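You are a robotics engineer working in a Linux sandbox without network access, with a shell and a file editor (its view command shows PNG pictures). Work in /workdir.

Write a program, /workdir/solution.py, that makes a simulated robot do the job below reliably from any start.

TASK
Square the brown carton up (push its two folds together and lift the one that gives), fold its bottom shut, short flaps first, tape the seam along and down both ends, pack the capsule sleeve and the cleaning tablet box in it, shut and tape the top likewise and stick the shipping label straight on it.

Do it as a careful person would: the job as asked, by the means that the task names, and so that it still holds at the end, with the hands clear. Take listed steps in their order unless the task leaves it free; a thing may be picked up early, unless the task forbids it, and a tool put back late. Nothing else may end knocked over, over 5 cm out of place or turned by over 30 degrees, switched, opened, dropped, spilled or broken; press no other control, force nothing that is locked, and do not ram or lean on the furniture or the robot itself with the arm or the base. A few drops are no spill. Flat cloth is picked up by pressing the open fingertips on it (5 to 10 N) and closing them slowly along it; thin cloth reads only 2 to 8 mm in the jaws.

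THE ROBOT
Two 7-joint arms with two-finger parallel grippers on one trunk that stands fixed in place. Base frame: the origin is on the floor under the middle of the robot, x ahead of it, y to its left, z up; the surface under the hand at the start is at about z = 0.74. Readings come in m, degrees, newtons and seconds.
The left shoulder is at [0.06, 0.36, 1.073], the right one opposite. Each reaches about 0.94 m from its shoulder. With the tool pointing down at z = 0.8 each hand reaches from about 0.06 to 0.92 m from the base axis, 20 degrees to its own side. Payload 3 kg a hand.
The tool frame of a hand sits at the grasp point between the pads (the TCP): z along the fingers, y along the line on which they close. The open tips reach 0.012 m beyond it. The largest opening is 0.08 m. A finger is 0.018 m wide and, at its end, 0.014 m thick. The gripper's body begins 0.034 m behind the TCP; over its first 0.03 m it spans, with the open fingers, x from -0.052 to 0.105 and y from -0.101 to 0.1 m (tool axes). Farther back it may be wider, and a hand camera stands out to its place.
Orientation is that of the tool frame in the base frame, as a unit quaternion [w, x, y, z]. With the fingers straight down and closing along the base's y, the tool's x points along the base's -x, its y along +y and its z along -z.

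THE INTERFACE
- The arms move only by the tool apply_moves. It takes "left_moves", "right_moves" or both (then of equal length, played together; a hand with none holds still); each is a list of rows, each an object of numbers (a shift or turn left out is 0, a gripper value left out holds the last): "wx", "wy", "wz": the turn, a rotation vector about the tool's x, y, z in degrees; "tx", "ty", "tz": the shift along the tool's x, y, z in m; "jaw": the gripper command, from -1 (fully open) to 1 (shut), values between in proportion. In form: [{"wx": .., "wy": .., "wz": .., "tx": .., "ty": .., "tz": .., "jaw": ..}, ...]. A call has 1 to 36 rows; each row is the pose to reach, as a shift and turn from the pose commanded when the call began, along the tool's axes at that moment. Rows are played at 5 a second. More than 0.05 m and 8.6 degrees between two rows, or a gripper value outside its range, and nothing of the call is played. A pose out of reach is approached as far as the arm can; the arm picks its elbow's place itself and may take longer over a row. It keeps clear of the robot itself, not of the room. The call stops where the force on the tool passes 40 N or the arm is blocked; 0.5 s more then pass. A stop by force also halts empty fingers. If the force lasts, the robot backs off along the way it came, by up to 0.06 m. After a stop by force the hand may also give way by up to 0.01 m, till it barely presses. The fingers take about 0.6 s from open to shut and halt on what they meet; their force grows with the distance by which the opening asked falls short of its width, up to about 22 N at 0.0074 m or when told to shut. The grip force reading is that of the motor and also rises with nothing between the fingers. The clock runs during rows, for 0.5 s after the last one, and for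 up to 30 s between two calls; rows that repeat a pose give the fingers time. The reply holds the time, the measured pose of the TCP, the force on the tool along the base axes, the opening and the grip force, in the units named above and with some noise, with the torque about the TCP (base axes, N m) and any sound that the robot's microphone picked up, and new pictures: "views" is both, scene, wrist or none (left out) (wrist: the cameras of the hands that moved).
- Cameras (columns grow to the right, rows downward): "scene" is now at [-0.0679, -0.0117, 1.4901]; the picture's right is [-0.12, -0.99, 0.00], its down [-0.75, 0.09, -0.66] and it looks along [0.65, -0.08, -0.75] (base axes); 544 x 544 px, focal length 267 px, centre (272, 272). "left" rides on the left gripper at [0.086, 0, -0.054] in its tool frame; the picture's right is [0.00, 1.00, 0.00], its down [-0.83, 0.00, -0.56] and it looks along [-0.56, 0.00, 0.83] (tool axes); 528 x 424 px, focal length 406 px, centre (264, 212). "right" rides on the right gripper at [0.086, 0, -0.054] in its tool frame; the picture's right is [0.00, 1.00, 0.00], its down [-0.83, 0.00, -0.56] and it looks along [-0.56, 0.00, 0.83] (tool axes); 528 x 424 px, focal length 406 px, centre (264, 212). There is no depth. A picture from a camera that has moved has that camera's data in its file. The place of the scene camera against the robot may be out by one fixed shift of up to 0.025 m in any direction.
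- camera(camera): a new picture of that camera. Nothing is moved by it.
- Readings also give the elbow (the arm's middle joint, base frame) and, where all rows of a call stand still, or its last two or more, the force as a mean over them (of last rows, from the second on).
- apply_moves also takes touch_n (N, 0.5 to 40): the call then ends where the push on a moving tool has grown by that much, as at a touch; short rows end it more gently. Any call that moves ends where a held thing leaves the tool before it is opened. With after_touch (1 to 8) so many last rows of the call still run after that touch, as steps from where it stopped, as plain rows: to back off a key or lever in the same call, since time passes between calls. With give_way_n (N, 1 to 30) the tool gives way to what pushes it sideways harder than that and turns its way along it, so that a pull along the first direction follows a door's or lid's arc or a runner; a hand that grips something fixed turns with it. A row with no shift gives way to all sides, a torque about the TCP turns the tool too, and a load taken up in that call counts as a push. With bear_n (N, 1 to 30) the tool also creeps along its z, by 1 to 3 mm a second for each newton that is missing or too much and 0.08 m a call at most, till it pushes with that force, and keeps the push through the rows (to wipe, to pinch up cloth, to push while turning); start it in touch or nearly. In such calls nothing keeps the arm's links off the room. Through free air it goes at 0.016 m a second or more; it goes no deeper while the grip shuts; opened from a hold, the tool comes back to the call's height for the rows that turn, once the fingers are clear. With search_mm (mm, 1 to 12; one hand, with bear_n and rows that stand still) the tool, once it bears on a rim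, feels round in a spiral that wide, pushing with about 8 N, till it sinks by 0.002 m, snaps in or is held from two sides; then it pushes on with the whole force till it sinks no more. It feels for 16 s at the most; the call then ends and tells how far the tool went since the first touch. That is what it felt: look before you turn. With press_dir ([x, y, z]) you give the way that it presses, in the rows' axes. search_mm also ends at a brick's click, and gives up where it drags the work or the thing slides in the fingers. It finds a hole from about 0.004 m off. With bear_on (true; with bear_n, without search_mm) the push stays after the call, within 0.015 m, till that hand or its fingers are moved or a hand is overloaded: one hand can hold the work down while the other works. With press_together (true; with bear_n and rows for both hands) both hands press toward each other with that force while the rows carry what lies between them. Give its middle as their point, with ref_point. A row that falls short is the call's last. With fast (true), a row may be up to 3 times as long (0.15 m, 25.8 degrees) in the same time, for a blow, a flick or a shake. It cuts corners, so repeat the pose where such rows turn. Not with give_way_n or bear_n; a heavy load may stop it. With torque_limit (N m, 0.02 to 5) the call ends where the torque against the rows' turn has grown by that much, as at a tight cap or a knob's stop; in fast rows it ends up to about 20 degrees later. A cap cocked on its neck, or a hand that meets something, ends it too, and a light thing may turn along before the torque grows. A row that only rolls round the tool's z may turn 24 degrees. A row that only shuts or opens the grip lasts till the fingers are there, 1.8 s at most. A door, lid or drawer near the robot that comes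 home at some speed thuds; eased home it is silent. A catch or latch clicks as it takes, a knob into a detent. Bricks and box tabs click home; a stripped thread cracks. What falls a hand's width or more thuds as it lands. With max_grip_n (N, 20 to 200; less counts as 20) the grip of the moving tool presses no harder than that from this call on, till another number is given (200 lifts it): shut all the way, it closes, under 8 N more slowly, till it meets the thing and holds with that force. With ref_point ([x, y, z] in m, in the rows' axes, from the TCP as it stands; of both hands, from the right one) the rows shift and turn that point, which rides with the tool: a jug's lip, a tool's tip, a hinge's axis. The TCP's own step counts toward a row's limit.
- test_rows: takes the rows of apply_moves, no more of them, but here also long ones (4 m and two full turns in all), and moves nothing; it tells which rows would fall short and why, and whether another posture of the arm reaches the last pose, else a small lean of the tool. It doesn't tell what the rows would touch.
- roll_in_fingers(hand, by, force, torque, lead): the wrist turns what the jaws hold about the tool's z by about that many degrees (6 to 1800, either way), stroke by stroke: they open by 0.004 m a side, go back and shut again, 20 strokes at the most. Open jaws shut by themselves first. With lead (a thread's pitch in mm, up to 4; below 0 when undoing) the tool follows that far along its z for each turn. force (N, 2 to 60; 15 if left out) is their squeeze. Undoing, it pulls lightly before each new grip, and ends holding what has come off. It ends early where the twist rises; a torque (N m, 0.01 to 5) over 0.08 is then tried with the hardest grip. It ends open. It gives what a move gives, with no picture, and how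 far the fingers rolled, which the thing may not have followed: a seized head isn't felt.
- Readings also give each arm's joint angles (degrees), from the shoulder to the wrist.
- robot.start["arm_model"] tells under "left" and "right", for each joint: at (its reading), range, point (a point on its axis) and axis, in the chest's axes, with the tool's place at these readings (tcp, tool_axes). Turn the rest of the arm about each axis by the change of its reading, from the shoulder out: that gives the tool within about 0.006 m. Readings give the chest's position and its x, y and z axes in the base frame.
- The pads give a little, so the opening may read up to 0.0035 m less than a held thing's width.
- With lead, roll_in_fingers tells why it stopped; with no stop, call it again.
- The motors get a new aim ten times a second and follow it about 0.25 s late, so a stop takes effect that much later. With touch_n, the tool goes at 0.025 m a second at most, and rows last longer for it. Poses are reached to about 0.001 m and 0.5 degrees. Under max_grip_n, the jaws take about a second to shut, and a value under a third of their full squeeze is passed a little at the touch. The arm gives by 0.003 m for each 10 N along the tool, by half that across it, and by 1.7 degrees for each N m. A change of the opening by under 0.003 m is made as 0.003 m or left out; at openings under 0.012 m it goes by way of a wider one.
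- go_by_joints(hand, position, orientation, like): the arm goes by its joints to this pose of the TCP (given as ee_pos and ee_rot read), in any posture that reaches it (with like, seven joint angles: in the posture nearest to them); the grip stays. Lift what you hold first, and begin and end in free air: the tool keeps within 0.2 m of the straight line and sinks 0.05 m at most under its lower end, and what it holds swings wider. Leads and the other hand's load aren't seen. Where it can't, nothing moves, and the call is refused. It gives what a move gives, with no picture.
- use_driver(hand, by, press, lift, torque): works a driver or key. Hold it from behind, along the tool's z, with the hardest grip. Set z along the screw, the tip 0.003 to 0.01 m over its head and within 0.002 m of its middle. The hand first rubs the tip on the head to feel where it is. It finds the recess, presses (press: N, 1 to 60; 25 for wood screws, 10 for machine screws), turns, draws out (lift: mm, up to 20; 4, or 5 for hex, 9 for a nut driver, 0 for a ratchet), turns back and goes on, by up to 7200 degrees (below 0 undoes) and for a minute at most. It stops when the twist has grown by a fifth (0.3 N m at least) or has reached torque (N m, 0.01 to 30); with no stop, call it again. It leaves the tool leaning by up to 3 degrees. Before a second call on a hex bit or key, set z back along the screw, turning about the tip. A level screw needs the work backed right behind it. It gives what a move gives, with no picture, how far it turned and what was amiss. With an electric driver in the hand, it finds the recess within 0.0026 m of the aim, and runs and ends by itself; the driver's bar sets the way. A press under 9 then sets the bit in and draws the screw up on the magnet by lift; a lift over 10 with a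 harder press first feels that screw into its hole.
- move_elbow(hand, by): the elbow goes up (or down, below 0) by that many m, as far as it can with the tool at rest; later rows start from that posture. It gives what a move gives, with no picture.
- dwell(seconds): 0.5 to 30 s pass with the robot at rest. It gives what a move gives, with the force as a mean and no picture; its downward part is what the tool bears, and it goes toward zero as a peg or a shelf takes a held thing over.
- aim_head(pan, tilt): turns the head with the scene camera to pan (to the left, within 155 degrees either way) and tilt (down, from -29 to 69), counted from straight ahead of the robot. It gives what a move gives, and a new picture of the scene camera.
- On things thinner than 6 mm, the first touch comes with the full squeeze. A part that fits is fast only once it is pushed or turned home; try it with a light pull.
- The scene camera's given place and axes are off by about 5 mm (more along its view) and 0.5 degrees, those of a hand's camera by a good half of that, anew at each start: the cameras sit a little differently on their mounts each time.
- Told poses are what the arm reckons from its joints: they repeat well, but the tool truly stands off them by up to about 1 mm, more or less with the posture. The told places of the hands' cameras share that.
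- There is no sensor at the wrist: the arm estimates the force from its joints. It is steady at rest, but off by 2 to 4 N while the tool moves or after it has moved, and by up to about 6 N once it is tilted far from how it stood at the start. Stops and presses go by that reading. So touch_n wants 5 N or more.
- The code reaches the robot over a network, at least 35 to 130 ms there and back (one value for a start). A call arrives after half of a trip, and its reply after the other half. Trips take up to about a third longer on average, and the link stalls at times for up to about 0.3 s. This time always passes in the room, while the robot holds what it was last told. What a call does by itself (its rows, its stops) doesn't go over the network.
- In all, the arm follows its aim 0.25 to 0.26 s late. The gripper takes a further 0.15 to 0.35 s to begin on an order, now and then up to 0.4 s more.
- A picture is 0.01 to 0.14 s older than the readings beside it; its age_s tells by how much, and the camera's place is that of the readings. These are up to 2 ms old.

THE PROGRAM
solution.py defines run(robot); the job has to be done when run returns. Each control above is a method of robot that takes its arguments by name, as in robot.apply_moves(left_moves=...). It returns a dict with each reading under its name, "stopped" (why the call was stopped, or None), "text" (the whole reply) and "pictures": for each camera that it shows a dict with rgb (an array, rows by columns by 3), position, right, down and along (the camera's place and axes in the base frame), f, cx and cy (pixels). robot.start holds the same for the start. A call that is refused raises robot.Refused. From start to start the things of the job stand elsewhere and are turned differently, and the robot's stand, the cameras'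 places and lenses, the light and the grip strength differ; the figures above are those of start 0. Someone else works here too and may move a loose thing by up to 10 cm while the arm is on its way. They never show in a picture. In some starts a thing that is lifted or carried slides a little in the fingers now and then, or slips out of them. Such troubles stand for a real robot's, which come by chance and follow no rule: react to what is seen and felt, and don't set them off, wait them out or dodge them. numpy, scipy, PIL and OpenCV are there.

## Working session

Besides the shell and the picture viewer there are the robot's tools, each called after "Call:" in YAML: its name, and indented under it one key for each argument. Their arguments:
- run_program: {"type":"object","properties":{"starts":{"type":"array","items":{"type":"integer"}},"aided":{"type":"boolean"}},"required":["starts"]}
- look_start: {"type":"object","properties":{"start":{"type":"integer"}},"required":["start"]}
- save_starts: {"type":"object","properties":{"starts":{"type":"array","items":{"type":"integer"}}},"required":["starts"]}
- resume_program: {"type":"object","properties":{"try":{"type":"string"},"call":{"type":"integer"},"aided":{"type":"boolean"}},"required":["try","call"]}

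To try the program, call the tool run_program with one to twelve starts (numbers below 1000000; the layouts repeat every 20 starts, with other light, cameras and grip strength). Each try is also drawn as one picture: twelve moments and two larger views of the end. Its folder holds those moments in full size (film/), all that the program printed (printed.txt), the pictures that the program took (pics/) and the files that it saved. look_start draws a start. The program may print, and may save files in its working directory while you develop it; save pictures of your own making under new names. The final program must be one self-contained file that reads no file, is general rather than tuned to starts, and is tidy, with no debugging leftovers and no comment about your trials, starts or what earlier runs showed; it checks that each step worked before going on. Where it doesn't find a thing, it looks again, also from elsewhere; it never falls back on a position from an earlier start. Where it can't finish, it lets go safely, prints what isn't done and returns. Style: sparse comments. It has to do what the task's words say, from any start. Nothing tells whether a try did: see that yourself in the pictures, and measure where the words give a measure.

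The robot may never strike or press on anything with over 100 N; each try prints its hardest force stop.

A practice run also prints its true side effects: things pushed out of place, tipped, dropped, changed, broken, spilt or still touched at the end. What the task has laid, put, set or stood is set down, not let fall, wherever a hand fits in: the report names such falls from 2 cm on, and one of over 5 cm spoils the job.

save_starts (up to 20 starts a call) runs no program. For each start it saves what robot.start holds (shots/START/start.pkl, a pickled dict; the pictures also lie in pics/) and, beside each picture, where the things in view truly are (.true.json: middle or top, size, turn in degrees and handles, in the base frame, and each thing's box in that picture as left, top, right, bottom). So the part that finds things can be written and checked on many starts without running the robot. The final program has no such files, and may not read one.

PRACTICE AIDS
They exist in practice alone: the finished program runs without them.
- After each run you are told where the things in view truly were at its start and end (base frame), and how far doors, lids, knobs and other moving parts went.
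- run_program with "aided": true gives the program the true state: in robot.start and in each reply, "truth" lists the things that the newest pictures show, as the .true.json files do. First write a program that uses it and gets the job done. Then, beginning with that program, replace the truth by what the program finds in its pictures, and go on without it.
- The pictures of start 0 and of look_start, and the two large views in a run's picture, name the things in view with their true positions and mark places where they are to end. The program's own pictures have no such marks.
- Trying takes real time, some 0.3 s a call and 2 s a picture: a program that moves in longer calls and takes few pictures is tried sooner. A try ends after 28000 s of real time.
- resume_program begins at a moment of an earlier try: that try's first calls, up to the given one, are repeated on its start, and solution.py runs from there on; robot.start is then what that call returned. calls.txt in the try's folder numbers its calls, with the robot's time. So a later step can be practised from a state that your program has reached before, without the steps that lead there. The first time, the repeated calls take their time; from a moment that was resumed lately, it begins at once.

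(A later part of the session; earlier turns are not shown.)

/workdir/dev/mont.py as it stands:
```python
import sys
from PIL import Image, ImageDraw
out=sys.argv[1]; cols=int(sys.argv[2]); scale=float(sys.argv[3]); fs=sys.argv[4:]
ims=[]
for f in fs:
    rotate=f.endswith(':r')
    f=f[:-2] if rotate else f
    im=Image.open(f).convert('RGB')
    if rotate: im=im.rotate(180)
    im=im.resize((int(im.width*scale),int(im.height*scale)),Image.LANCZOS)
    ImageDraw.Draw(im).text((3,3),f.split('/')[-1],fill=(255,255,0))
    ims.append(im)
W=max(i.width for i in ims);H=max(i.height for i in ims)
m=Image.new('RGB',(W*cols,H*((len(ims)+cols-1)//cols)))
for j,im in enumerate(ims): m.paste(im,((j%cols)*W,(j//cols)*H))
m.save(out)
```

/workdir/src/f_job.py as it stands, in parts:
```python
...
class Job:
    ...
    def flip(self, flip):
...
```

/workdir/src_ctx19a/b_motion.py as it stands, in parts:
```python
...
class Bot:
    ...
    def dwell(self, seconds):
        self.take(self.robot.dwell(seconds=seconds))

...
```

View /tmp/e1.png

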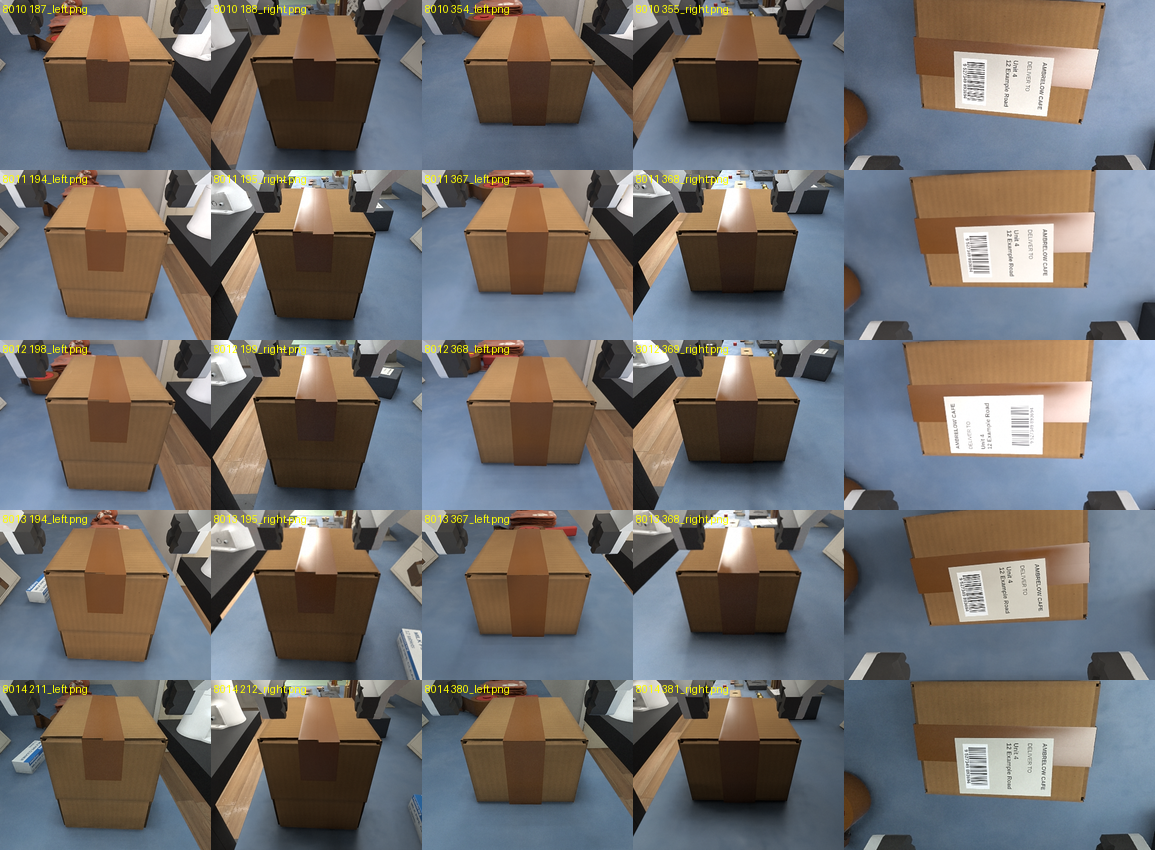

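View /tmp/e2.png

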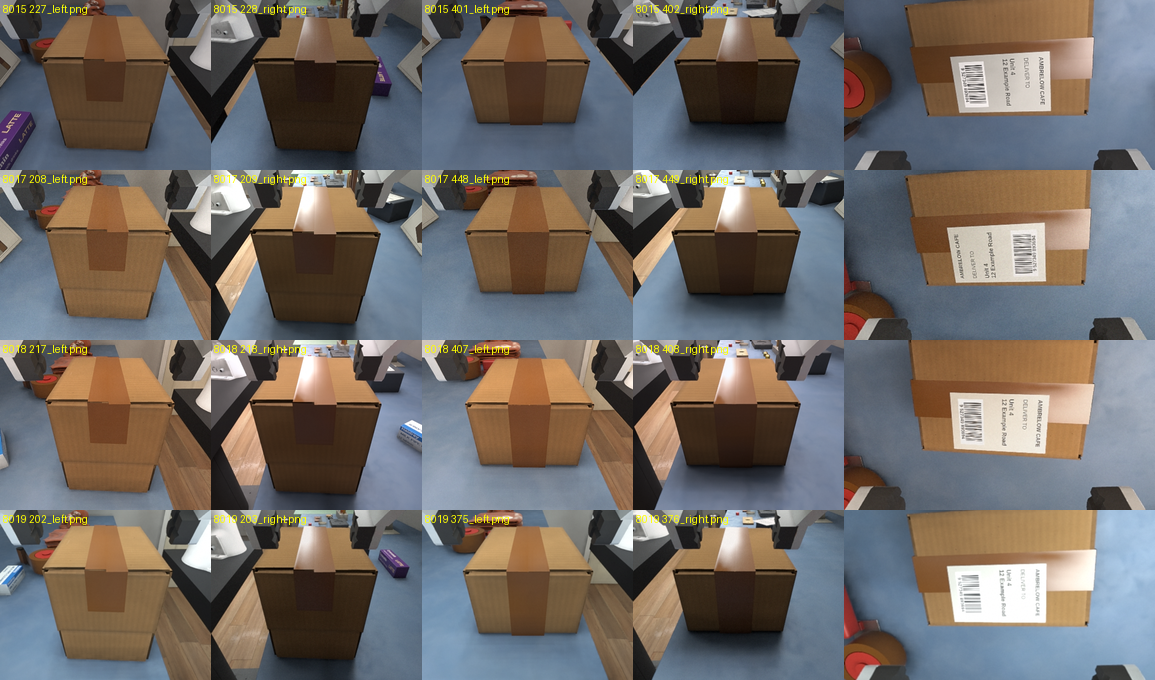

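View /tmp/p.png

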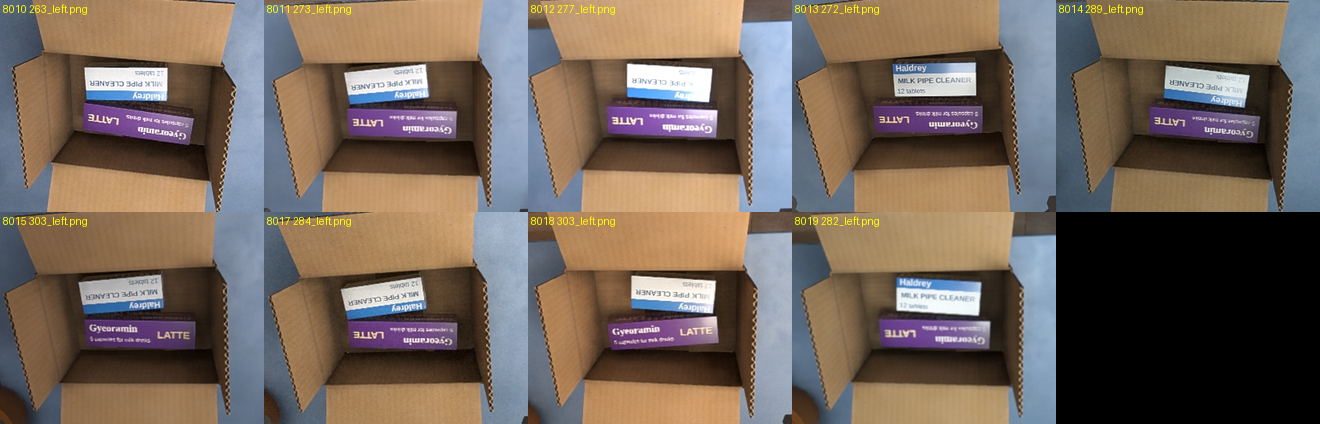

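View /workdir/runs/160_start8016/film.png

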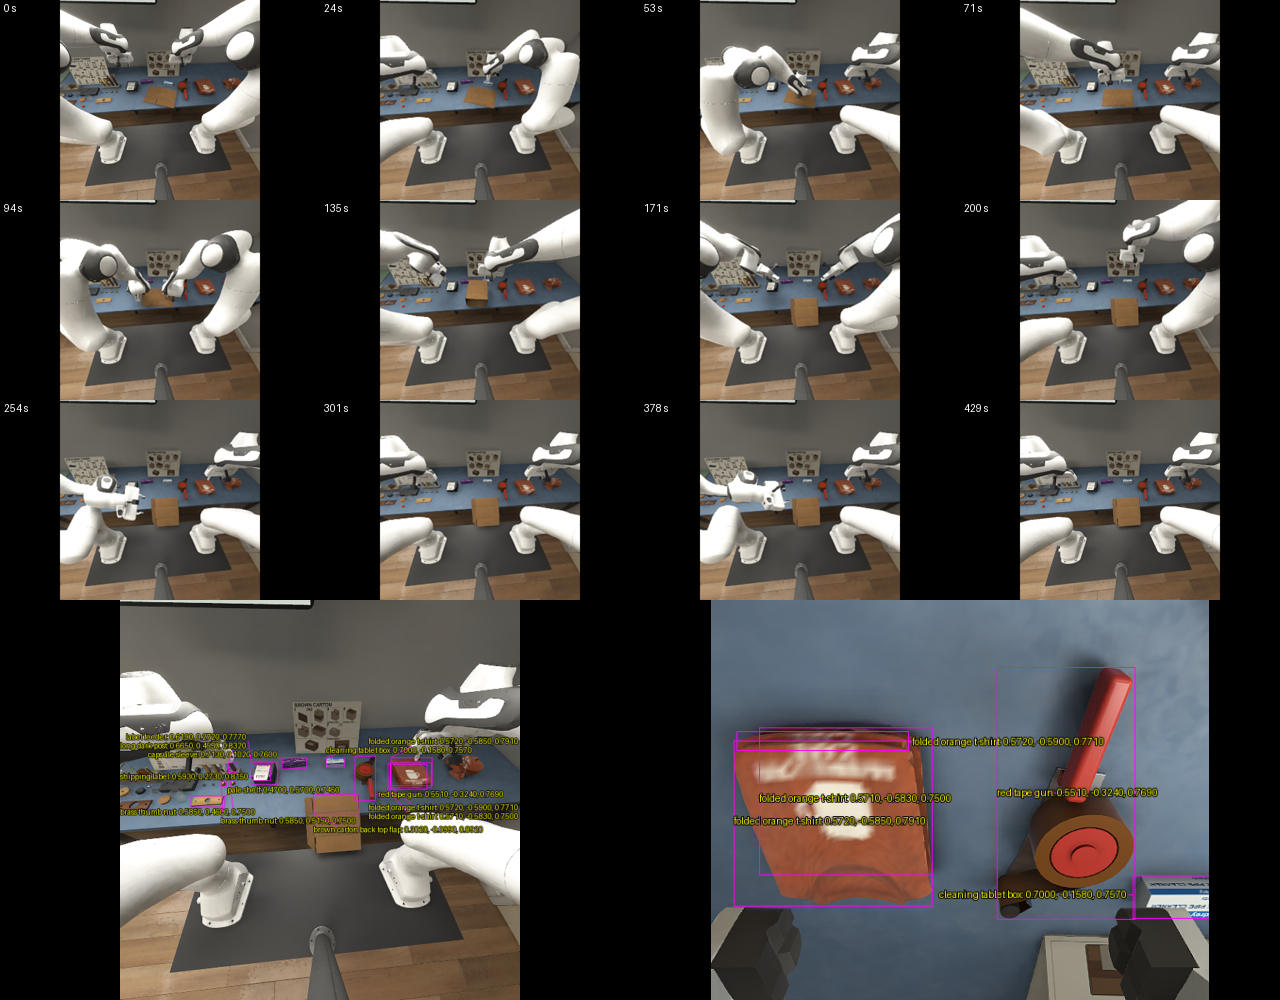

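```bash
cd /workdir; d=runs/160_start8016; paste <(grep camera $d/calls.txt | cut -d' ' -f1) <(ls $d/pics | grep png | grep -v ^000) | tr '\n' ';'; echo; sed -n 78,108p $d/calls.txt | cut -c1-220; ls $d/film; grep -n "def flip" -A110 src/f_job.py | head -220
```

```text
4	005_left.png;5	006_right.png;7	008_left.png;8	009_right.png;11	013_right.png;13	016_right.png;25	031_left.png;27	034_left.png;32	040_left.png;34	043_left.png;39	049_left.png;44	055_left.png;67	085_left.png;71	090_left.png;78	100_left.png;80	102_left.png;82	104_left.png;85	108_right.png;90	113_left.png;93	117_right.png;98	122_left.png;100	124_left.png;103	128_right.png;108	133_left.png;111	137_right.png;116	142_left.png;118	144_left.png;125	152_left.png;127	154_left.png;141	171_left.png;156	190_left.png;170	206_left.png;185	225_left.png;200	244_left.png;
78 180.4 s camera
79 183.3 s apply_moves
80 183.4 s camera
81 185.5 s apply_moves
82 185.6 s camera
83 188.4 s apply_moves
84 190.0 s apply_moves
85 190.0 s camera
86 191.7 s apply_moves
87 192.9 s apply_moves
88 194.4 s go_by_joints
89 195.5 s apply_moves
90 195.6 s camera
91 197.2 s apply_moves
92 200.0 s apply_moves
93 200.1 s camera
94 202.9 s apply_moves
95 204.1 s apply_moves
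96 206.1 s go_by_joints
97 207.9 s apply_moves
98 207.9 s camera
99 209.4 s apply_moves
100 209.5 s camera
101 212.3 s apply_moves
102 213.9 s apply_moves
103 214.0 s camera
104 215.7 s apply_moves
105 216.8 s apply_moves
106 218.2 s go_by_joints
107 219.4 s apply_moves
108 219.4 s camera
00_0s.png
01_24s.png
02_53s.png
03_71s.png
04_94s.png
05_135s.png
06_171s.png
07_200s.png
08_254s.png
09_301s.png
10_378s.png
11_429s.png
257:    def flip(self, flip):
258-        start, end = self.places[CARTON], lying_place(self.bench) if flip[1] == LYING else self.bench
259-
260-        def pose(h, k, lift=0.0, out=-0.002):
261-            return on(part_way(start, end, k), flip_pose(h, flip, k, lift, out))
262-
263-        def play(values):
264-            self.bot.play({h: [pose(h, *v) for v in values] for h in HANDS})
265-
266-        self.bot.enter({h: [pose(h, 0, 0.08, 0.045), pose(h, 0), pose(h, 0.3, 0.015), pose(h, 0.6, 0.015), pose(h, 1)] for h in (R, L)},
267-                       {h: 0.0 for h in HANDS})
268-        self.confirm(CARTON, L)
269-        self.bot.play({h: path(self.bot.aim[h], [pose(h, 0, 0, 0.0185)], 0.005) for h in HANDS}, touch_n=20)
270-        if self.bot.last["stopped"]:
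271-            raise Failed("a hand met something beside the carton")
272-        play([(0, 0, out) for out in (0.0125, 0.0075, 0.0035, 0.0015, 0, -0.002, -0.002)])
273-        play([(0, lift) for lift in (0.002, 0.006, 0.011, 0.015)] + [(k * k * (3 - 2 * k), 0.015) for k in steps(0, 1, 1 / 25)]
274-             + [(1, lift) for lift in (0.011, 0.007, 0.004, 0.002, 0.0005, 0)])
275-        play([(1, 0, out) for out in (0.0005, 0.0035, 0.0115, 0.0215)] + [(1, up, 0.0215 + up / 4) for up in steps(0, 0.16, 0.04)])
276-        self.places[CARTON] = V(*end)
277-
278-    def shift_carton(self, z):
279-        """Carries it back to its spot. The hands stand steeper if they have to pass over something beside it."""
280-        low, steep = ((z, z, 0.035 * Z, 0, slant) for slant in (28, 45))
281-        hands = hand_points([on(self.places[CARTON], flip_pose(h, low, 0, 0, 0.02)) for h in HANDS])
282-        self.failed_shifts += 1
283-        self.flip(low if self.room(GUN, LABEL).clearance(hands) > 0.012 and self.failed_shifts == 1 else steep)
284-        self.failed_shifts = 0
285-
286-    def bend(self, pose, angles, gap, seconds, away, hover=0.015):
287-        """Both hands bend two opposite flaps together, so that the carton stays put, and hold them till the creases set."""
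288-        bot, place, (start, limit, back) = self.bot, self.places[CARTON], angles
289-        bot.enter({h: [on(place, shifted(pose(h, start, hover), 0.03 * Z)), *(on(place, pose(h, a)) for a in (start, 10, 90, limit))]
290-                   for h in (R, L)}, {h: gap for h in HANDS})
291-        self.confirm(CARTON, L)
292-        bot.move_all({h: [on(place, pose(h, start, hover))] for h in HANDS}, step=0.015)
293-        self.both(place, lambda h, off: pose(h, start, off), hover * V(0.66, 0.33, 0.13, 0))
294-        self.both(place, pose, [*steps(start, -10, 4)] * (start < -10) + [*steps(max(start, -10), 40, 2.8), *steps(40, limit, 4.5)])
295-        bot.dwell(seconds)
296-        self.both(place, pose, steps(limit, back, 5))
297-        bot.move_all({h: [shifted(bot.aim[h], axes(place)[1] @ (away * (SIDE[h], SIDE[h], 1)))] for h in HANDS})
298-
299-    def fold_short_flaps(self, z):
300-        self.bend(partial(short_pose, z), (0, 152 if z == UPSIDE_DOWN else 139, 65), 0.08, 25, V(0, 0.05, 0.13))
301-
302-    def fold_long_flaps(self, z):
303-        self.bend(partial(long_pose, z), (0 if z == UPSIDE_DOWN else -75, 92, 30), 0.06, 20, V(-0.03, 0, 0.1))
304-
305-    def spread_flaps(self):
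306-        self.bend(partial(spread_pose, UPRIGHT), (0, 115, 45), 0.06, 3, 0.1 * Z, 0.008)
307-
308-    def gun_way(self, place):
309-        """The poses down to the gun, and the posture that they need if it lies close to the shoulder."""
310-        pose = on(place, gun_grasp())
311-        way = [shifted(pose, V(max(0.04, 0.49 - pose[0][0]), 0, 0.24)), shifted(pose, 0.05 * Z), pose]
312-        return way, ELBOW_OUT if self.bot.arms[R].posture(way)[1] < 9 else None
313-
314-    def take_gun(self, shift=0.0):
315-        """Picks the gun up. It is to be put down again this far ahead of where it lay."""
316-        bot, ((high, above, pose), like) = self.bot, self.gun_way(self.places[GUN])
317-        bot.enter({R: [high, above, pose]}, {R: 0.05}, like)
318-        bot.move(R, above)
319-        self.confirm(GUN, R)
320-        bot.lower(R, pose)
321-        bot.jaws(R, 0.0)
322-        self.gun_shift += shift
323-        place = self.places[GUN] + shift * X
324-        way, like = self.gun_way(place)
325-        self.held[R] = Load(GUN, 0.015, place, way[::2], like)
326-        bot.move(R, above, high)
327-        self.check_held(R)
328-
329-    def put_back(self, h):
330-        *_, place, way_back, like = self.held[h]
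331-        if like:
332-            self.bot.enter({h: way_back}, like=like)
333-        self.set_down(h, place, *way_back)
334-
335-    def find_fallen_gun(self):
336-        """Looks at it from all sides: where it was last, and then all over the table."""
337-        spots = [self.places[GUN], (0.55, -0.35), (0.5, 0.15), (0.62, -0.1), (0.5, -0.55)]
338-        for _ in range(7):
339-            target, views = V(*spots.pop(0)[:2], GUN_Z), []
340-            for yaw in (0, 70, -70, 180):
341-                pose = side_view(target, yaw)
342-                h = L if pose[0][1] > MIDDLE else R
343-                if self.bot.arms[h].posture([levelled(pose), pose])[1] > 4 and self.passes(partial(self.alone, h, [pose], 0.08)):
344-                    views.append(View(self.picture(h), self.lenses[h]))
345-            lie, match = fit_fallen_gun(views, self.shapes[CARTON], self.places[CARTON], self.edge) if len(views) > 1 else (None, 0.0)
346-            self.note("fallen", lie, match, views)
347-            if match > 0.3:
348-                spots.insert(0, fallen(V(0.06, 0, GUN_Z), lie))
349-                if match > 0.5 and np.linalg.norm((spots[0] - target)[:2]) < 0.12:
350-                    self.places[GUN] = spots[0]
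351-                    return lie
352-            spots.append(target)
353-        raise Failed("the tape gun wasn't found")
354-
355-    def slide_gun(self, h, poses):
356-        """Two fingertips bear on the gun's head and push it over the table."""
357-        bot = self.bot
358-        self.alone(h, poses, 0.07)
359-        bot.creep(h, shifted(poses[1], 0.014 * Z), touch_n=7)
360-        if not bot.last["stopped"]:
361-            bot.creep(h, poses[1], step=0.0007, touch_n=7)
362-        bot.play({h: path(bot.aim[h], [raised(pose, bot.aim[h][0][2]) for pose in poses[4::4] + poses[-1:]], 0.006, 2)}, bear_n=12)
363-        bot.sync(h)
364-        self.places[GUN] = bot.aim[h][0]
365-        bot.move(h, shifted(bot.aim[h], 0.06 * Z))
366-
367-    def tip_gun(self, lie, room):
```

```bash
cd /workdir; d=runs/160_start8016; python dev/mont.py /tmp/m.png 3 0.8 $d/pics/085_left.png $d/pics/090_left.png $d/pics/100_left.png $d/pics/102_left.png $d/pics/104_left.png $d/pics/108_right.png; wc -l src/*.py
```

```text
   96 src/a_base.py
  212 src/b_motion.py
  309 src/c_vision.py
  175 src/d_poses.py
  336 src/e_plan.py
  658 src/f_job.py
   10 src/g_run.py
  173 src/z_dev.py
 1969 total
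```

View /tmp/m.png

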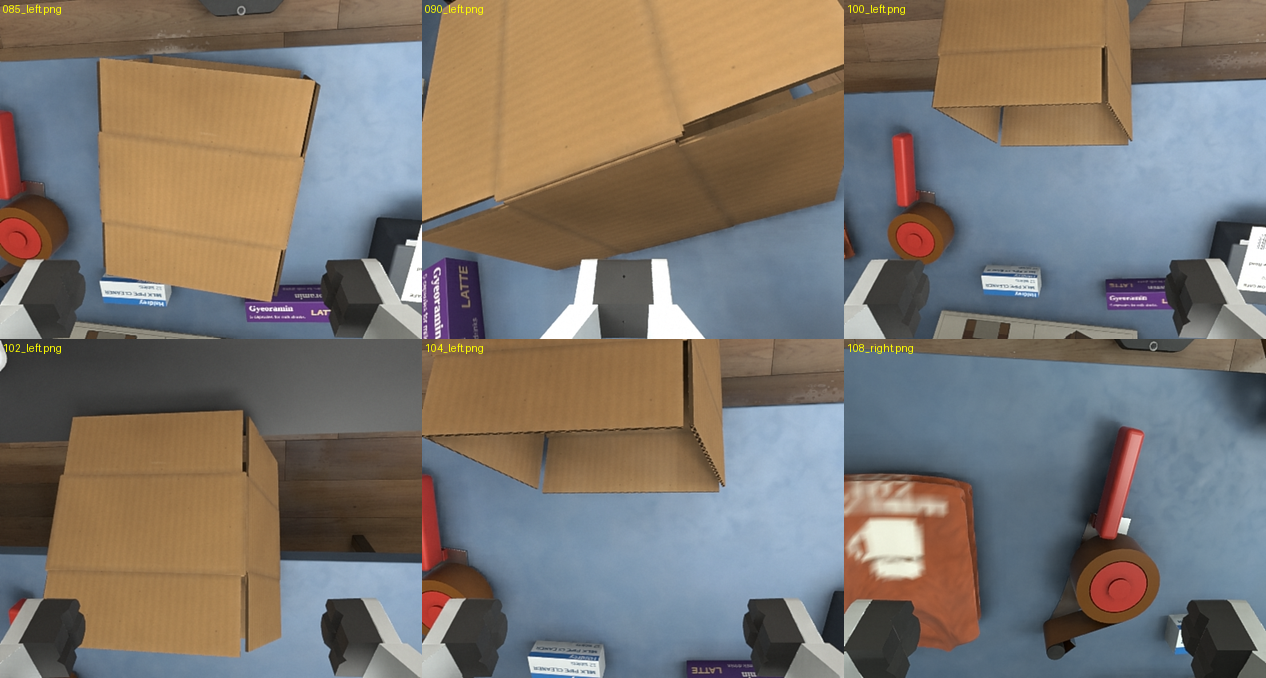

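```bash
cd /workdir; d=runs/160_start8016; sed -n 44,78p $d/calls.txt | tr '\n' ';'; echo; cat src/f_job.py | sed -n 1,256p
```

```text
44 81.3 s camera;45 82.9 s apply_moves;46 86.0 s apply_moves;47 87.6 s apply_moves;48 88.7 s apply_moves;49 89.9 s apply_moves;50 90.7 s apply_moves;51 91.4 s apply_moves;52 92.2 s apply_moves;53 92.9 s apply_moves;54 94.3 s apply_moves;55 95.1 s apply_moves;56 102.2 s apply_moves;57 127.8 s dwell;58 130.3 s apply_moves;59 132.5 s apply_moves;60 134.1 s apply_moves;61 135.3 s apply_moves;62 137.4 s go_by_joints;63 138.5 s apply_moves;64 139.9 s apply_moves;65 143.9 s go_by_joints;66 145.9 s apply_moves;67 145.9 s camera;68 149.4 s apply_moves;69 152.9 s apply_moves;70 155.0 s apply_moves;71 155.1 s camera;72 159.1 s apply_moves;73 161.1 s apply_moves;74 168.6 s apply_moves;75 170.8 s apply_moves;76 175.4 s apply_moves;77 180.4 s apply_moves;78 180.4 s camera;
SHAPES = {CARTON: flat_shape, GUN: gun_shape, LABEL: label_shape,
          SLEEVE: partial(goods_shape, SLEEVE), TABLETS: partial(goods_shape, TABLETS)}
FLAP_STATES = ((0, 0), (85, 0), (85, 50), (90, 90), (0, -64), (85, -64))
Load = collections.namedtuple("Load", "name least_gap place way_back like", defaults=[None])
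Step = collections.namedtuple("Step", "what do check ready", defaults=[lambda: None, None])


class Job:
    def __init__(self, robot):
        self.robot, self.bot = robot, Bot(robot)
        self.lenses = {camera: Lens() for camera in HANDS}
        self.places, self.shapes, self.edge, self.clutter, self.bench = {}, {CARTON: flat_shape()}, 0.0, None, None
        self.held, self.lost, self.blocked, self.doubted = {}, {}, set(), np.zeros(3)
        self.seen, self.strips, self.fresh_strip, self.peeling = None, [], False, None
        self.gun_retreat, self.gun_shift, self.failed_fetches, self.failed_shifts, self.left_undone = [], 0.0, 0, 0, {}

    def picture(self, camera):
        return self.robot.camera(camera=camera)["pictures"][camera]

    def view(self, camera):
        self.seen = View(self.picture(camera), self.lenses[camera], self.edge, self.bot.gap(camera))
        return self.seen

    def home(self, hands=(R, L), poses=HOME):
        for h in hands:
            if np.linalg.norm(self.bot.aim[h][0] - poses[h][0]) > 0.01:
                self.bot.enter({h: [poses[h]]})

    def alone(self, h, poses, gap):
        other = OTHER[h]
        near = min(np.linalg.norm((at - HOME[other][0])[:2]) for at, _ in poses) < 0.3
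        self.home([other], ASIDE if near else HOME)
        self.bot.enter({h: poses}, {h: gap})

    def look(self, target, distance, lean=20):
        h = L if target[1] > (-0.2 if target[0] < 0.55 else -0.03) else R
        h = OTHER[h] if h in self.held else h
        self.alone(h, [view_pose(h, target, distance, lean)], 0.08)
        return self.view(h)

    def search(self, name, shape, views):
        """Looks for a thing in these views and, while it isn't found, at the best guess and all over the table."""
        spots, guessing = [(0.45, -0.05), (0.5, -0.4), (0.5, 0.3), (0.65, -0.1)], False
        while True:
            match, place = max((view.search(name, shape) for view in views), key=lambda result: result[0])
            if match > 0.5:
                return place
            guessing = match > 0.3 and not guessing
            if not (guessing or spots):
                raise Failed(f"the {name} wasn't found")
            x, y = place[:2] if guessing else spots.pop(0)
            views = [self.look(V(min(x, 0.7), y, TABLE), 0.42)]

    def locate(self, name, shape=None, extras=((),), play=0, near=None):
        """A close look at a thing. Gives its place, then the shape's arguments: one of extras, refined if it has play."""
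        shape, place = shape or SHAPES[name], self.places[name] if near is None else near
        for lean in (20, 20, 30, 12):
            corners = placed(np.vstack(shape(*extras[0])), place)
            middle, span = (corners.max(0) + corners.min(0)) / 2, np.ptp(corners, axis=0)
            view = self.look(middle, 0.25 + 0.5 * span[2] + 0.3 * span[1], lean)
            fitted, match = view.fit(name, shape, [(*place, *extra) for extra in extras], (0.016, 0.016, 6, *[play] * len(extras[0])))
            self.note(name, fitted, match)
            if match > 0.65 and np.linalg.norm(fitted[:2] - place[:2]) < 0.04:
                self.places[name], self.shapes[name] = fitted[:3], shape(*fitted[3:])
                return fitted
            place = fitted[:3] if match > 0.65 else self.search(name, partial(shape, *extras[0]), [view])
        raise Failed(f"the {name} doesn't look as it should")

    def confirm(self, name, h, slack=(0.014, 0.014, 10)):
        """A last look from right beside a thing. A place that was looked at anew after a doubt is trusted."""
        place = self.places[name]
        fitted, match = self.view(h).fit(name, lambda: self.shapes[name], [place], (0.006, 0.006, 3), 4, whole=False)
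        self.note("confirm", name[:3], (fitted - place) * (1000, 1000, 1), match)
        if (match < 0.5 or np.any(abs(fitted - place) > slack)) and np.any(abs(self.doubted - place) > slack):
            self.doubted = place
            raise Failed(f"the {name} seems to have been moved")

    def note(self, *a):
        pass

    def see_tube(self, far=0.121):
        if abs(self.locate(CARTON, lambda lean: tube_shape(lean, far), [(0,)], 16)[3]) > 12:
            raise Failed("the carton isn't square")

    def see_flaps(self, z, short, long, goods=()):
        """Checks the standing carton. If it has strayed, it is put back on its spot once folded flaps brace it."""
        find = partial(self.locate, CARTON, partial(box_shape, z), sorted(FLAP_STATES, key=lambda state: state != (short, long)))
        place, angles = np.split(find(), [3])
        if np.any(np.sign(angles) != np.sign((short, long))):
            raise Failed("the flaps don't stand as they should")
        strayed = np.any(abs(place - self.bench) > (0.016, 0.016, 6)) or stretch(place) > 0.026
        if strayed and (short or z == UPRIGHT) and self.failed_shifts < 2:
            self.shift_carton(z)
            find()
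        for name in goods:
            if not self.seen.holds(name, self.places[CARTON]):
                raise Failed(f"the {name} isn't in the carton")

    def see_tape(self, z):
        if z not in self.strips:
            raise Failed("the seam isn't taped")
        self.fresh_strip = False
        self.see_flaps(z, 90, 90)
        place = self.places[CARTON]
        self.bot.enter({h: [on(place, end_view(h, z))] for h in HANDS})
        contrast = [self.view(h).tape_contrast(place, SIDE[h], z + HALF[2] - 0.033) for h in HANDS]
        self.note("tails", tuple(contrast))
        if min(contrast) < 0.14:
            if self.strips.count(z) < 3:
                raise Failed("the tape doesn't run down both ends")
            self.left_undone[z] = f"tape down both ends from the {'top' if z == UPRIGHT else 'bottom'}"

    def room(self, *names, extra=()):
        return Room(self.clutter, *extra, *(solid(BODIES[name], self.places[name]) for name in names))

    def both(self, place, pose, values, retry=True):
        """Both hands follow pose(h, value). If a jolt stops them, they go on once from where they are."""
        paths = {h: [on(place, pose(h, v)) for v in values] for h in HANDS}
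        try:
            self.bot.play(paths)
        except Failed:
            if not retry:
                raise
            self.both(place, pose, values[nearest(paths[R], self.bot.aim[R]):], False)

    def survey(self):
        self.bot.enter({h: [LOOKOUT[h]] for h in HANDS}, {h: 0.08 for h in HANDS})
        pictures = {h: [self.picture(h)] for h in HANDS}
        self.bot.move_all({h: [rolled(LOOKOUT[h], -SIDE[h] * a) for a in (15, 30, 45)] for h in HANDS})
        for h in HANDS:
            pictures[h].append(self.picture(h))
            self.lenses[h].calibrate(pictures[h], self.bot.gap(h))
        starts = sum((View(pictures[h][0], self.lenses[h]).table_starts() for h in HANDS), [])
        if len(starts) < 5:
            raise Failed("the table's edge wasn't found")
        self.edge = float(np.percentile(starts, 25))
        views = [View(pictures[h][i], self.lenses[h], self.edge) for i in (0, 1) for h in HANDS]
        self.places = {name: self.search(name, shape, views) for name, shape in SHAPES.items()}
        self.clutter = clutter(views[:2], self.places)

    def choose_flat(self, *fixed):
        return choose_flat(self.room(GUN, LABEL, *fixed), self.room(*SIZE), self.edge, self.places[CARTON], self.bench)

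    def plan_path(self):
        """Chooses the carton's spot. Gives the points that it and the hands pass on the way there, and at work there."""
        self.bench = choose_bench(self.room(GUN, LABEL), self.room(*SIZE), self.edge)
        return opening_sweeps(self.places[CARTON], self.choose_flat(), self.bench) + bench_sweeps(self.bench)

    def make_room(self):
        """Sets things aside if they lie in the carton's path, or could not be taken once it stands."""
        sweeps, gun, room = self.plan_path(), self.places[GUN], self.room(CARTON, *SIZE)
        shifts = [x - gun[0] for x in (0.48, 0.46, 0.44) if x > gun[0] + 0.05 and room.clearance(placed(GUN_POINTS, (x, *gun[1:]))) > 0.012]
        if shifts and not self.gun_shift and crowding(self.room(GUN, LABEL), sweeps) > 0.02:
            self.see_gun()
            self.take_gun(shifts[0])
            self.put_back(R)
            sweeps = self.plan_path()
        passed = np.vstack([*sweeps, placed(hand_points([gun_grasp()], 0.05), self.places[GUN])])
        for name, others in ((TABLETS, ()), (SLEEVE, (TABLETS,))):
            later = self.room(GUN, LABEL, *others, extra=[solid(OPEN_CARTON, self.bench)])
            now = self.room(*(other for other in self.places if other != name))
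            in_the_way = Room(solid(BODIES[name], self.places[name])).clearance(passed) < 0.014
            way = None if in_the_way else first_in_reach(name, packings(name, self.places[name], later, self.bench), self.bot.arms)
            if way is None or way.roll or way.cramped > 0.02:
                way = self.take_goods(name, parkings(name, self.locate(name), now, later, Room(traced(passed)), self.edge))
                self.set_down(way.hand, way.goal, *way.onward[:-1])

    def check_held(self, h):
        name, least_gap, place, *_ = self.held[h]
        if self.bot.gap(h) < least_gap or "left the tool" in str(self.bot.last["stopped"]):
            del self.held[h]
            self.lost[name], self.places[name] = place, V(*self.bot.pose(h)[0][:2], self.places[name][2])
            self.bot.jaws(h, self.bot.gap(h) + 0.01)
            raise Failed(f"the {name} slipped out")

    def set_down(self, h, place, *poses):
        *over, pose = poses
        self.bot.move(h, *over, shifted(pose, 0.05 * Z), shifted(pose, 0.025 * Z))
        self.check_held(h)
        self.bot.creep(h, pose, touch_n=10)
        self.check_held(h)
        self.bot.jaws(h, self.bot.gap(h) + 0.024)
        self.places[self.held.pop(h).name] = place
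        self.bot.move(h, shifted(pose, 0.05 * Z), over[-1])

    def take_goods(self, name, ways):
        way = first_in_reach(name, (way for way in ways if (way.hand, way.lean, way.roll) not in self.blocked), self.bot.arms)
        if way is None:
            raise Failed(f"the {name} is out of reach")
        bot, h, (pose, lifted) = self.bot, way.hand, taking_poses(name, way)
        self.note("take", h, str(way.end.round(2)), way.lean, way.roll, way.cramped, "" if way.goal is None else str(way.goal.round(2)))
        self.alone(h, [shifted(pose, 0.07 * Z), pose, lifted, *way.onward], SIZE[name][1] + 0.022)
        self.confirm(name, h)
        self.blocked.add((h, way.lean, way.roll))
        bot.lower(h, pose)
        self.blocked.clear()
        for opening in V(*SIZE[name][1:]) - 0.0045:
            bot.jaws(h, opening + 0.0032 * bool(way.roll))
            if bot.gap(h) > opening + (0.004 if way.roll else 0.0008):
                break
        if way.roll:
            bot.move(h, shifted(pose, 0.01 * Z))
            bot.jaws(h, opening)
        self.held[h] = Load(name, opening + 0.0008, way.end, (lifted, pose))
        self.note("grip", bot.gap(h), bot.last[h + "_finger_force"])
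        bot.move(h, shifted(pose, 0.02 * Z), lifted)
        self.check_held(h)
        return way

    def slide_carton(self):
        for height in (0.0085, 0.0075, 0.007, 0.0065):
            start = self.locate(CARTON)
            flat = self.choose_flat(*SIZE)
            if np.linalg.norm((flat - start) * (1, 1, 0.003)) < 0.012:
                return
            h = L if start[1] + flat[1] > -0.1 else R
            over, press = (touch(V(0, 0, TABLE + z), down(), -Z, 0.08) for z in (0.03, height))
            self.alone(h, [on(start, over), on(flat, press)], 0.08)
            self.confirm(CARTON, h)
            self.bot.creep(h, on(start, press), touch_n=20)
            self.bot.play({h: path(self.bot.aim[h], [on(flat, press)], 0.008, 2)})
            self.bot.move(h, on(flat, over), raised(on(flat, over), 0.95))
            self.places[CARTON] = flat
        self.locate(CARTON)

    def square(self):
        self.slide_carton()
        bot, place = self.bot, self.places[CARTON]
        K = axes(place)[1]
        outside = {h: shifted(on(place, square_pose(h, 2)), K @ Y * SIDE[h] * 0.012) for h in HANDS}
        bot.enter({h: [shifted(outside[h], 0.012 * Z), *(on(place, square_pose(h, a)) for a in (45, 90))] for h in (R, L)}, {L: 0.0, R: 0.046})
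        self.confirm(CARTON, L, (0.05, 0.015, 6))
        bot.creep(L, shifted(outside[L], 0.003 * Z), step=0.002)
        bot.creep(L, shifted(outside[L], -0.005 * Z), step=0.0005, touch_n=6)
        error = np.clip(bot.pose(L)[0][2] + 0.0015 - outside[L][0][2], -0.002, 0.003) * Z

        def pose(h, a, press=0.003):
            return shifted(square_pose(h, a, push, press), error * (h == L))

        bot.move_all({L: [shifted(outside[L], error)], R: [outside[R]]}, step=0.005)
        push, rest = 0.0, bot.force(R)
        bot.creep(L, on(place, pose(L, 2)))
        for push in steps(-0.003, 0.03, 0.003):
            bot.creep(R, on(place, pose(R, 2)))
            if (rest - bot.force(R)) @ K @ Y > 18:
                break
        else:
            raise Failed("the fingers missed the folds")
        self.note("push", error[2], push, rest - bot.force(R))
        self.both(place, pose, steps(2, 131, 4))
        bot.dwell(25)
        bot.play({R: [on(place, pose(R, a, 0.001)) for a in steps(131, 94.5, 4)]})
        bot.creep(R, shifted(bot.aim[R], K @ V(0, -0.012, 0.008)), step=0.002)
        bot.move_all({h: [shifted(bot.aim[h], K @ V(0, SIDE[h] * 0.03, 0.1))] for h in HANDS})
        self.places[CARTON] = place + (*K[:2, 1] * 0.01, 0)
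```

```bash
cd /workdir; cat src/d_poses.py | sed -n 1,110p; sed -n 560,658p src/f_job.py
```

```text
# Poses are (position, rotation) of a hand, in the axes of the thing that they work on.
LOOKOUT = {L: (V(0.35, 0.27, 1.25), rot(Z, -12) @ rot(Y, 12) @ down()),
           R: (V(0.35, -0.39, 1.25), rot(Z, 12) @ rot(Y, 12) @ down())}
HOME = {L: (V(0.38, 0.36, 1.06), down()), R: (V(0.38, -0.46, 1.06), down())}
ASIDE = {L: (V(0.42, 0.54, 1.06), down()), R: (V(0.42, -0.6, 1.06), down())}
GUN_GRIP, GUN_ROLLER = V(0.056, 0, 0), V(0.235, -0.033, 0)
GUN_TAIL, GUN_HUB, GUN_NOSE, HANGING_Z = V(-0.035, 0, GUN_Z), V(0.128, 0.024, GUN_Z), V(0.247, 0, GUN_Z), 1.085
GUN_TOOL = rot(Y, -17.5) @ down()
WRIST_CLEAR = (70, 25, -15, 125, 25, 0, -10), 6
ELBOW_OUT = (-90, -60, 115, 158, 120, 48, -88), 1


def on(place, pose):
    origin, K = axes(place)
    return origin + K @ pose[0], K @ pose[1]


def raised(pose, z):
    return V(*pose[0][:2], max(z, pose[0][2])), pose[1]


def touch(at, r, toward, gap=0.0, finger=0):
    """The pose in which the fingertips' leading corner, edge or face, seen along `toward`, lies at `at`."""
    corners = np.array([r @ V(x, side * (gap / 2 + y), 0.012) for x in (-0.009, 0.009) for y in (0, 0.014)
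                        for side in (-1, 1) if side * finger >= 0])
    depth = corners @ toward
    weight = np.exp((depth - depth.max()) / 0.0007)
    lead = weight @ corners / weight.sum()
    return at - lead - toward * (depth.max() - lead @ toward), r


def view_pose(h, target, distance, lean=20):
    along = unit(V(np.tan(np.radians(lean)), -0.15 * SIDE[h], -1))
    r = frame(along, Y) @ CAMERA_AXES
    return target - distance * along - r @ CAMERA_AT, r


def side_view(target, yaw):
    return target - down(yaw) @ (0.42 * CAMERA_AXES[2] + CAMERA_AT), down(yaw)


def rolled(pose, angle):
    """The hand turned about its camera's line of sight."""
    r = pose[1] @ rot(unit(CAMERA_AXES[2]), angle)
    return pose[0] + (pose[1] - r) @ CAMERA_AT, r


def square_pose(h, a, push=0.0, press=0.003):
    """The end walls have risen by a degrees. The left hand backs one fold, the right one hooks the other."""
    fold, s = V(0, 0.17 - 0.06 * ramp(a, 30, 75), TABLE), np.radians(a)
    if h == L:
        tilt, away = 7 + 23 * ramp(a, 30, 70), ramp(a, 105, 130)
        r = rot(X, -tilt) @ down(-90)
        out = max(0, 0.012 - 0.08 / np.tan(np.radians(min(a, 105)))) + 0.1 * away
        up = 0.001 + 0.018 * np.sin(np.radians(tilt)) + 0.003 * ramp(a, 15, 30) + 0.12 * away
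        return fold + V(0, out, up) - r @ V(-0.009, 0, 0.012), r
    tilt = 10 - 5 * ramp(a, 55, 85) - 5 * ramp(a, 100, 120)
    r = rot(X, tilt) @ down()
    along = -0.2 - 0.14 * np.cos(s) + push + (0.002 - push) * ramp(a, 5, 30)
    up = 0.0036 + 0.14 * np.sin(s) + (0.0035 - 0.046 * np.sin(np.radians(tilt)) - press) * ramp(a, 70, 95)
    return fold + V(0, along, up) - r @ V(0, -0.023, 0.012), r


# Quarter turns of the carton: its middle's height before and after, where it is clamped, the hands' first pitch and their slant.
FLIPS = ((LYING, UPSIDE_DOWN, V(-0.015, 0, 0.02), -30, 28), (UPSIDE_DOWN, LYING, V(-0.03, 0, 0), -35, 28),
         (LYING, UPRIGHT, V(-0.03, 0, 0.02), -50, 28))


def flip_pose(h, flip, k, lift=0.0, out=-0.002):
    before, after, grip, pitch, slant = flip
    s, a = SIDE[h], 90 * k * (before != after)
    height = TABLE + (before - TABLE) * np.cos(np.radians(a)) + (after - TABLE) * np.sin(np.radians(a)) + lift
    r = rot(Y, pitch + a) @ rot(X, s * slant) @ frame(-s * Y, Z) @ rot(X, -10 if h == L else 14)
    return touch(rot(Y, a) @ grip + V(0, s * (HALF[1] + out), height), r, -s * Y)


def flap_pose(hinge, inward, angle, r, reach, off, gap, finger=0):
    a = np.radians(angle)
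    normal = np.sin(a) * Z - np.cos(a) * inward
    return touch(hinge + reach * (np.cos(a) * Z + np.sin(a) * inward) + (0.00175 + off) * normal, r, -normal, gap, finger)


def short_pose(z, h, a, off=0.0):
    s = SIDE[h]
    r = rot(X, -s * np.interp(a, (0, 90, 135), (35, 25, 20))) @ down()
    return flap_pose(V(-0.008, s * 0.102, z + 0.0465), -s * Y, a, r, 0.038, off, 0.08, -s)


def long_pose(z, h, a, off=0.0):
    s, lean = -SIDE[h], np.interp(a, (-65, -25, 10), (0, 15, 30))
    r, hinge = rot(Y, s * lean) @ down(90 + 90 * s), V(s * 0.072, 0, z + 0.051)
    if a < -lean:
        return hinge + FLAP * rot(Y, -s * a) @ Z + r @ V(0.0105 + off, 0, 0.001), r
    return flap_pose(hinge, -s * X, a, r, np.interp(a, (40, 70), (0.058, 0.042)), off, 0.06)


def spread_pose(z, h, a, off=0.0):
    s = -SIDE[h]
    r = rot(Y, s * np.interp(a, (30, 90), (30, 18))) @ down(90 + 90 * s)
    off += 0.013 * np.tan(np.radians(max(0, 30 - a)))
    return flap_pose(V(s * 0.072, 0, z + 0.051), s * X, a, r, np.interp(a, (30, 70), (0.058, 0.05)), off, 0.06)


def hold_pose(z, along, up):
    return touch(V(0, along, z + HALF[2] + up), rot(Z, -45) @ rot(Y, -28) @ down(), -Z, 0.06)


def gun_grasp():
    return GUN_GRIP + GUN_Z * Z, GUN_TOOL

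    def stick_label(self):
        if not self.held:
            self.take_label()
        bot, place, (h, swing, _) = self.bot, self.places[CARTON], self.peeling
        *laying, free, away = poses = lay_poses(h, swing, place)
        other = OTHER[h]

        def dab(along, *ups):
            return [on(place, dab_pose(other, along, up)) for up in ups]

        bot.enter({h: poses})
        bot.enter({other: dab(0.11, 0.12) + dab(0.035, 0) + dab(-0.05, 0)}, {other: 0.03})
        bot.creep(h, *laying)
        bot.move(other, *dab(0.02, 0.02))
        bot.creep(other, *dab(0.02, -0.004))
        del self.held[h]
        bot.jaws(h, 0.012)
        bot.creep(h, free, step=0.002)
        bot.move(h, away)
        self.home([h])
        for along in (0.02, 0.047, 0.0, -0.02, -0.047):
            bot.creep(other, *dab(along, 0.006, -0.004, -0.004, 0.006))
        bot.move(other, raised(bot.aim[other], 1.0))

    def see_label(self):
        place = self.places[CARTON]
        goal = V(*placed(LABEL_ACROSS * X, place)[:2], place[2] + 90)
        off = self.locate(LABEL, partial(label_shape, UPRIGHT + HALF[2]), near=goal) - goal
        if np.linalg.norm(off[:2]) > 0.03 or abs(wrap(off[2], 180)) > 8:
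            raise Failed("the label isn't straight on the carton")

    def withdraw(self, keep=None):
        """Lifts the hands off the work, puts back what they hold, and takes them home."""
        bot, retreat, self.gun_retreat = self.bot, self.gun_retreat, []
        calmly = partial(contextlib.suppress, Failed, self.robot.Refused)
        bot.sync(*HANDS)
        for h in list(self.held):
            self.passes(partial(self.check_held, h))
        for pose in retreat and [shifted(bot.aim[R], 0.02 * Z), *retreat[nearest(retreat, bot.aim[R]):]]:
            with calmly():
                bot.move(R, pose, step=0.02)
        for h in sorted(HANDS, key=lambda h: -bot.aim[h][0][2]):
            back = shifted(bot.aim[h], 0.02 * Z - 0.015 * bot.aim[h][1][:, 2])
            if back[0][2] < 1.03:
                with calmly():
                    bot.move(h, back, levelled(back), step=0.02)
        for h in sorted(HANDS, key=lambda h: h not in self.held):
            with calmly():
                if h in self.held and self.held[h].name != keep:
                    bot.enter({h: self.held[h].way_back}, like=self.held[h].like)
                    self.set_down(h, self.held[h].place, *self.held[h].way_back)
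            with calmly():
                self.home([h])
            if h in self.held:
                self.passes(partial(self.check_held, h))

    def steps(self):
        flaps, bottom, top = partial(partial, self.see_flaps), UPSIDE_DOWN, UPRIGHT
        return [Step("look the table over", self.survey),
                Step("make room", self.make_room),
                Step("square the carton up", self.square, self.see_tube),
                Step("stand it bottom up", partial(self.flip, FLIPS[0]), flaps(bottom, 0, 0)),
                Step("fold the bottom's short flaps", partial(self.fold_short_flaps, bottom), flaps(bottom, 85, 0)),
                Step("fold the bottom's long flaps", partial(self.fold_long_flaps, bottom), flaps(bottom, 85, 50)),
                Step("tape the bottom", partial(self.tape, bottom), partial(self.see_tape, bottom), flaps(bottom, 85, 50)),
                Step("lay the carton on its side", partial(self.flip, FLIPS[1]), partial(self.see_tube, HALF[2])),
                Step("stand it upright", partial(self.flip, FLIPS[2]), flaps(top, 0, 0)),
                Step("spread the top's long flaps", self.spread_flaps, flaps(top, 0, -64)),
                Step("pack the capsule sleeve", partial(self.pack, SLEEVE, [TABLETS]), flaps(top, 0, -64, [SLEEVE])),
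                Step("pack the tablet box", partial(self.pack, TABLETS, []), flaps(top, 0, -64, SIZE)),
                Step("fold the top's short flaps", partial(self.fold_short_flaps, top), flaps(top, 85, -64)),
                Step("fold the top's long flaps", partial(self.fold_long_flaps, top), flaps(top, 85, 50)),
                Step("tape the top", partial(self.tape, top), partial(self.see_tape, top), flaps(top, 85, 50)),
                Step("stick the label on", self.stick_label, self.see_label, partial(self.locate, CARTON, partial(box_shape, top)))]

    def carry_out(self, before, step):
        """Does a step. After a trouble it looks whether the step before still stands, else whether this one came off."""
        for attempt in range(8):
            try:
                self.recover()
                if attempt and not self.passes(step.ready or before.check):
                    step.check()
                    return True
                step.do()
                step.check()
                return True
            except (Failed, self.robot.Refused) as trouble:
                print(f"Trouble in the step '{step.what}': {trouble}")
                self.note("trouble")
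                self.withdraw(keep=LABEL)
        return False

    def passes(self, check):
        with contextlib.suppress(Failed):
            check()
            return True
        return False
```

```bash
cd /workdir; cat > solution.py <<'E'
import numpy as np
def show(r, tag):
    print(tag, {k: np.round(r[k], 3).tolist() for k in r if k.endswith(("ee_pos", "contact_force"))}, r.get("stopped"))
    for t in r.get("truth", []):
        if "carton" in str(t.get("name", "")):
            print("  ", {k: v for k, v in t.items() if k not in ("box",)})
def run(robot):
    show(robot.start, "start")
    for c in ("scene", "left", "right"):
        r = robot.camera(camera=c)
        if c == "scene":
            show(r, c)
    r = robot.dwell(seconds=2)
    show(r, "dwell")
    r = robot.camera(camera="scene")
    show(r, "scene")
E
echo ok
```

```text
ok
```

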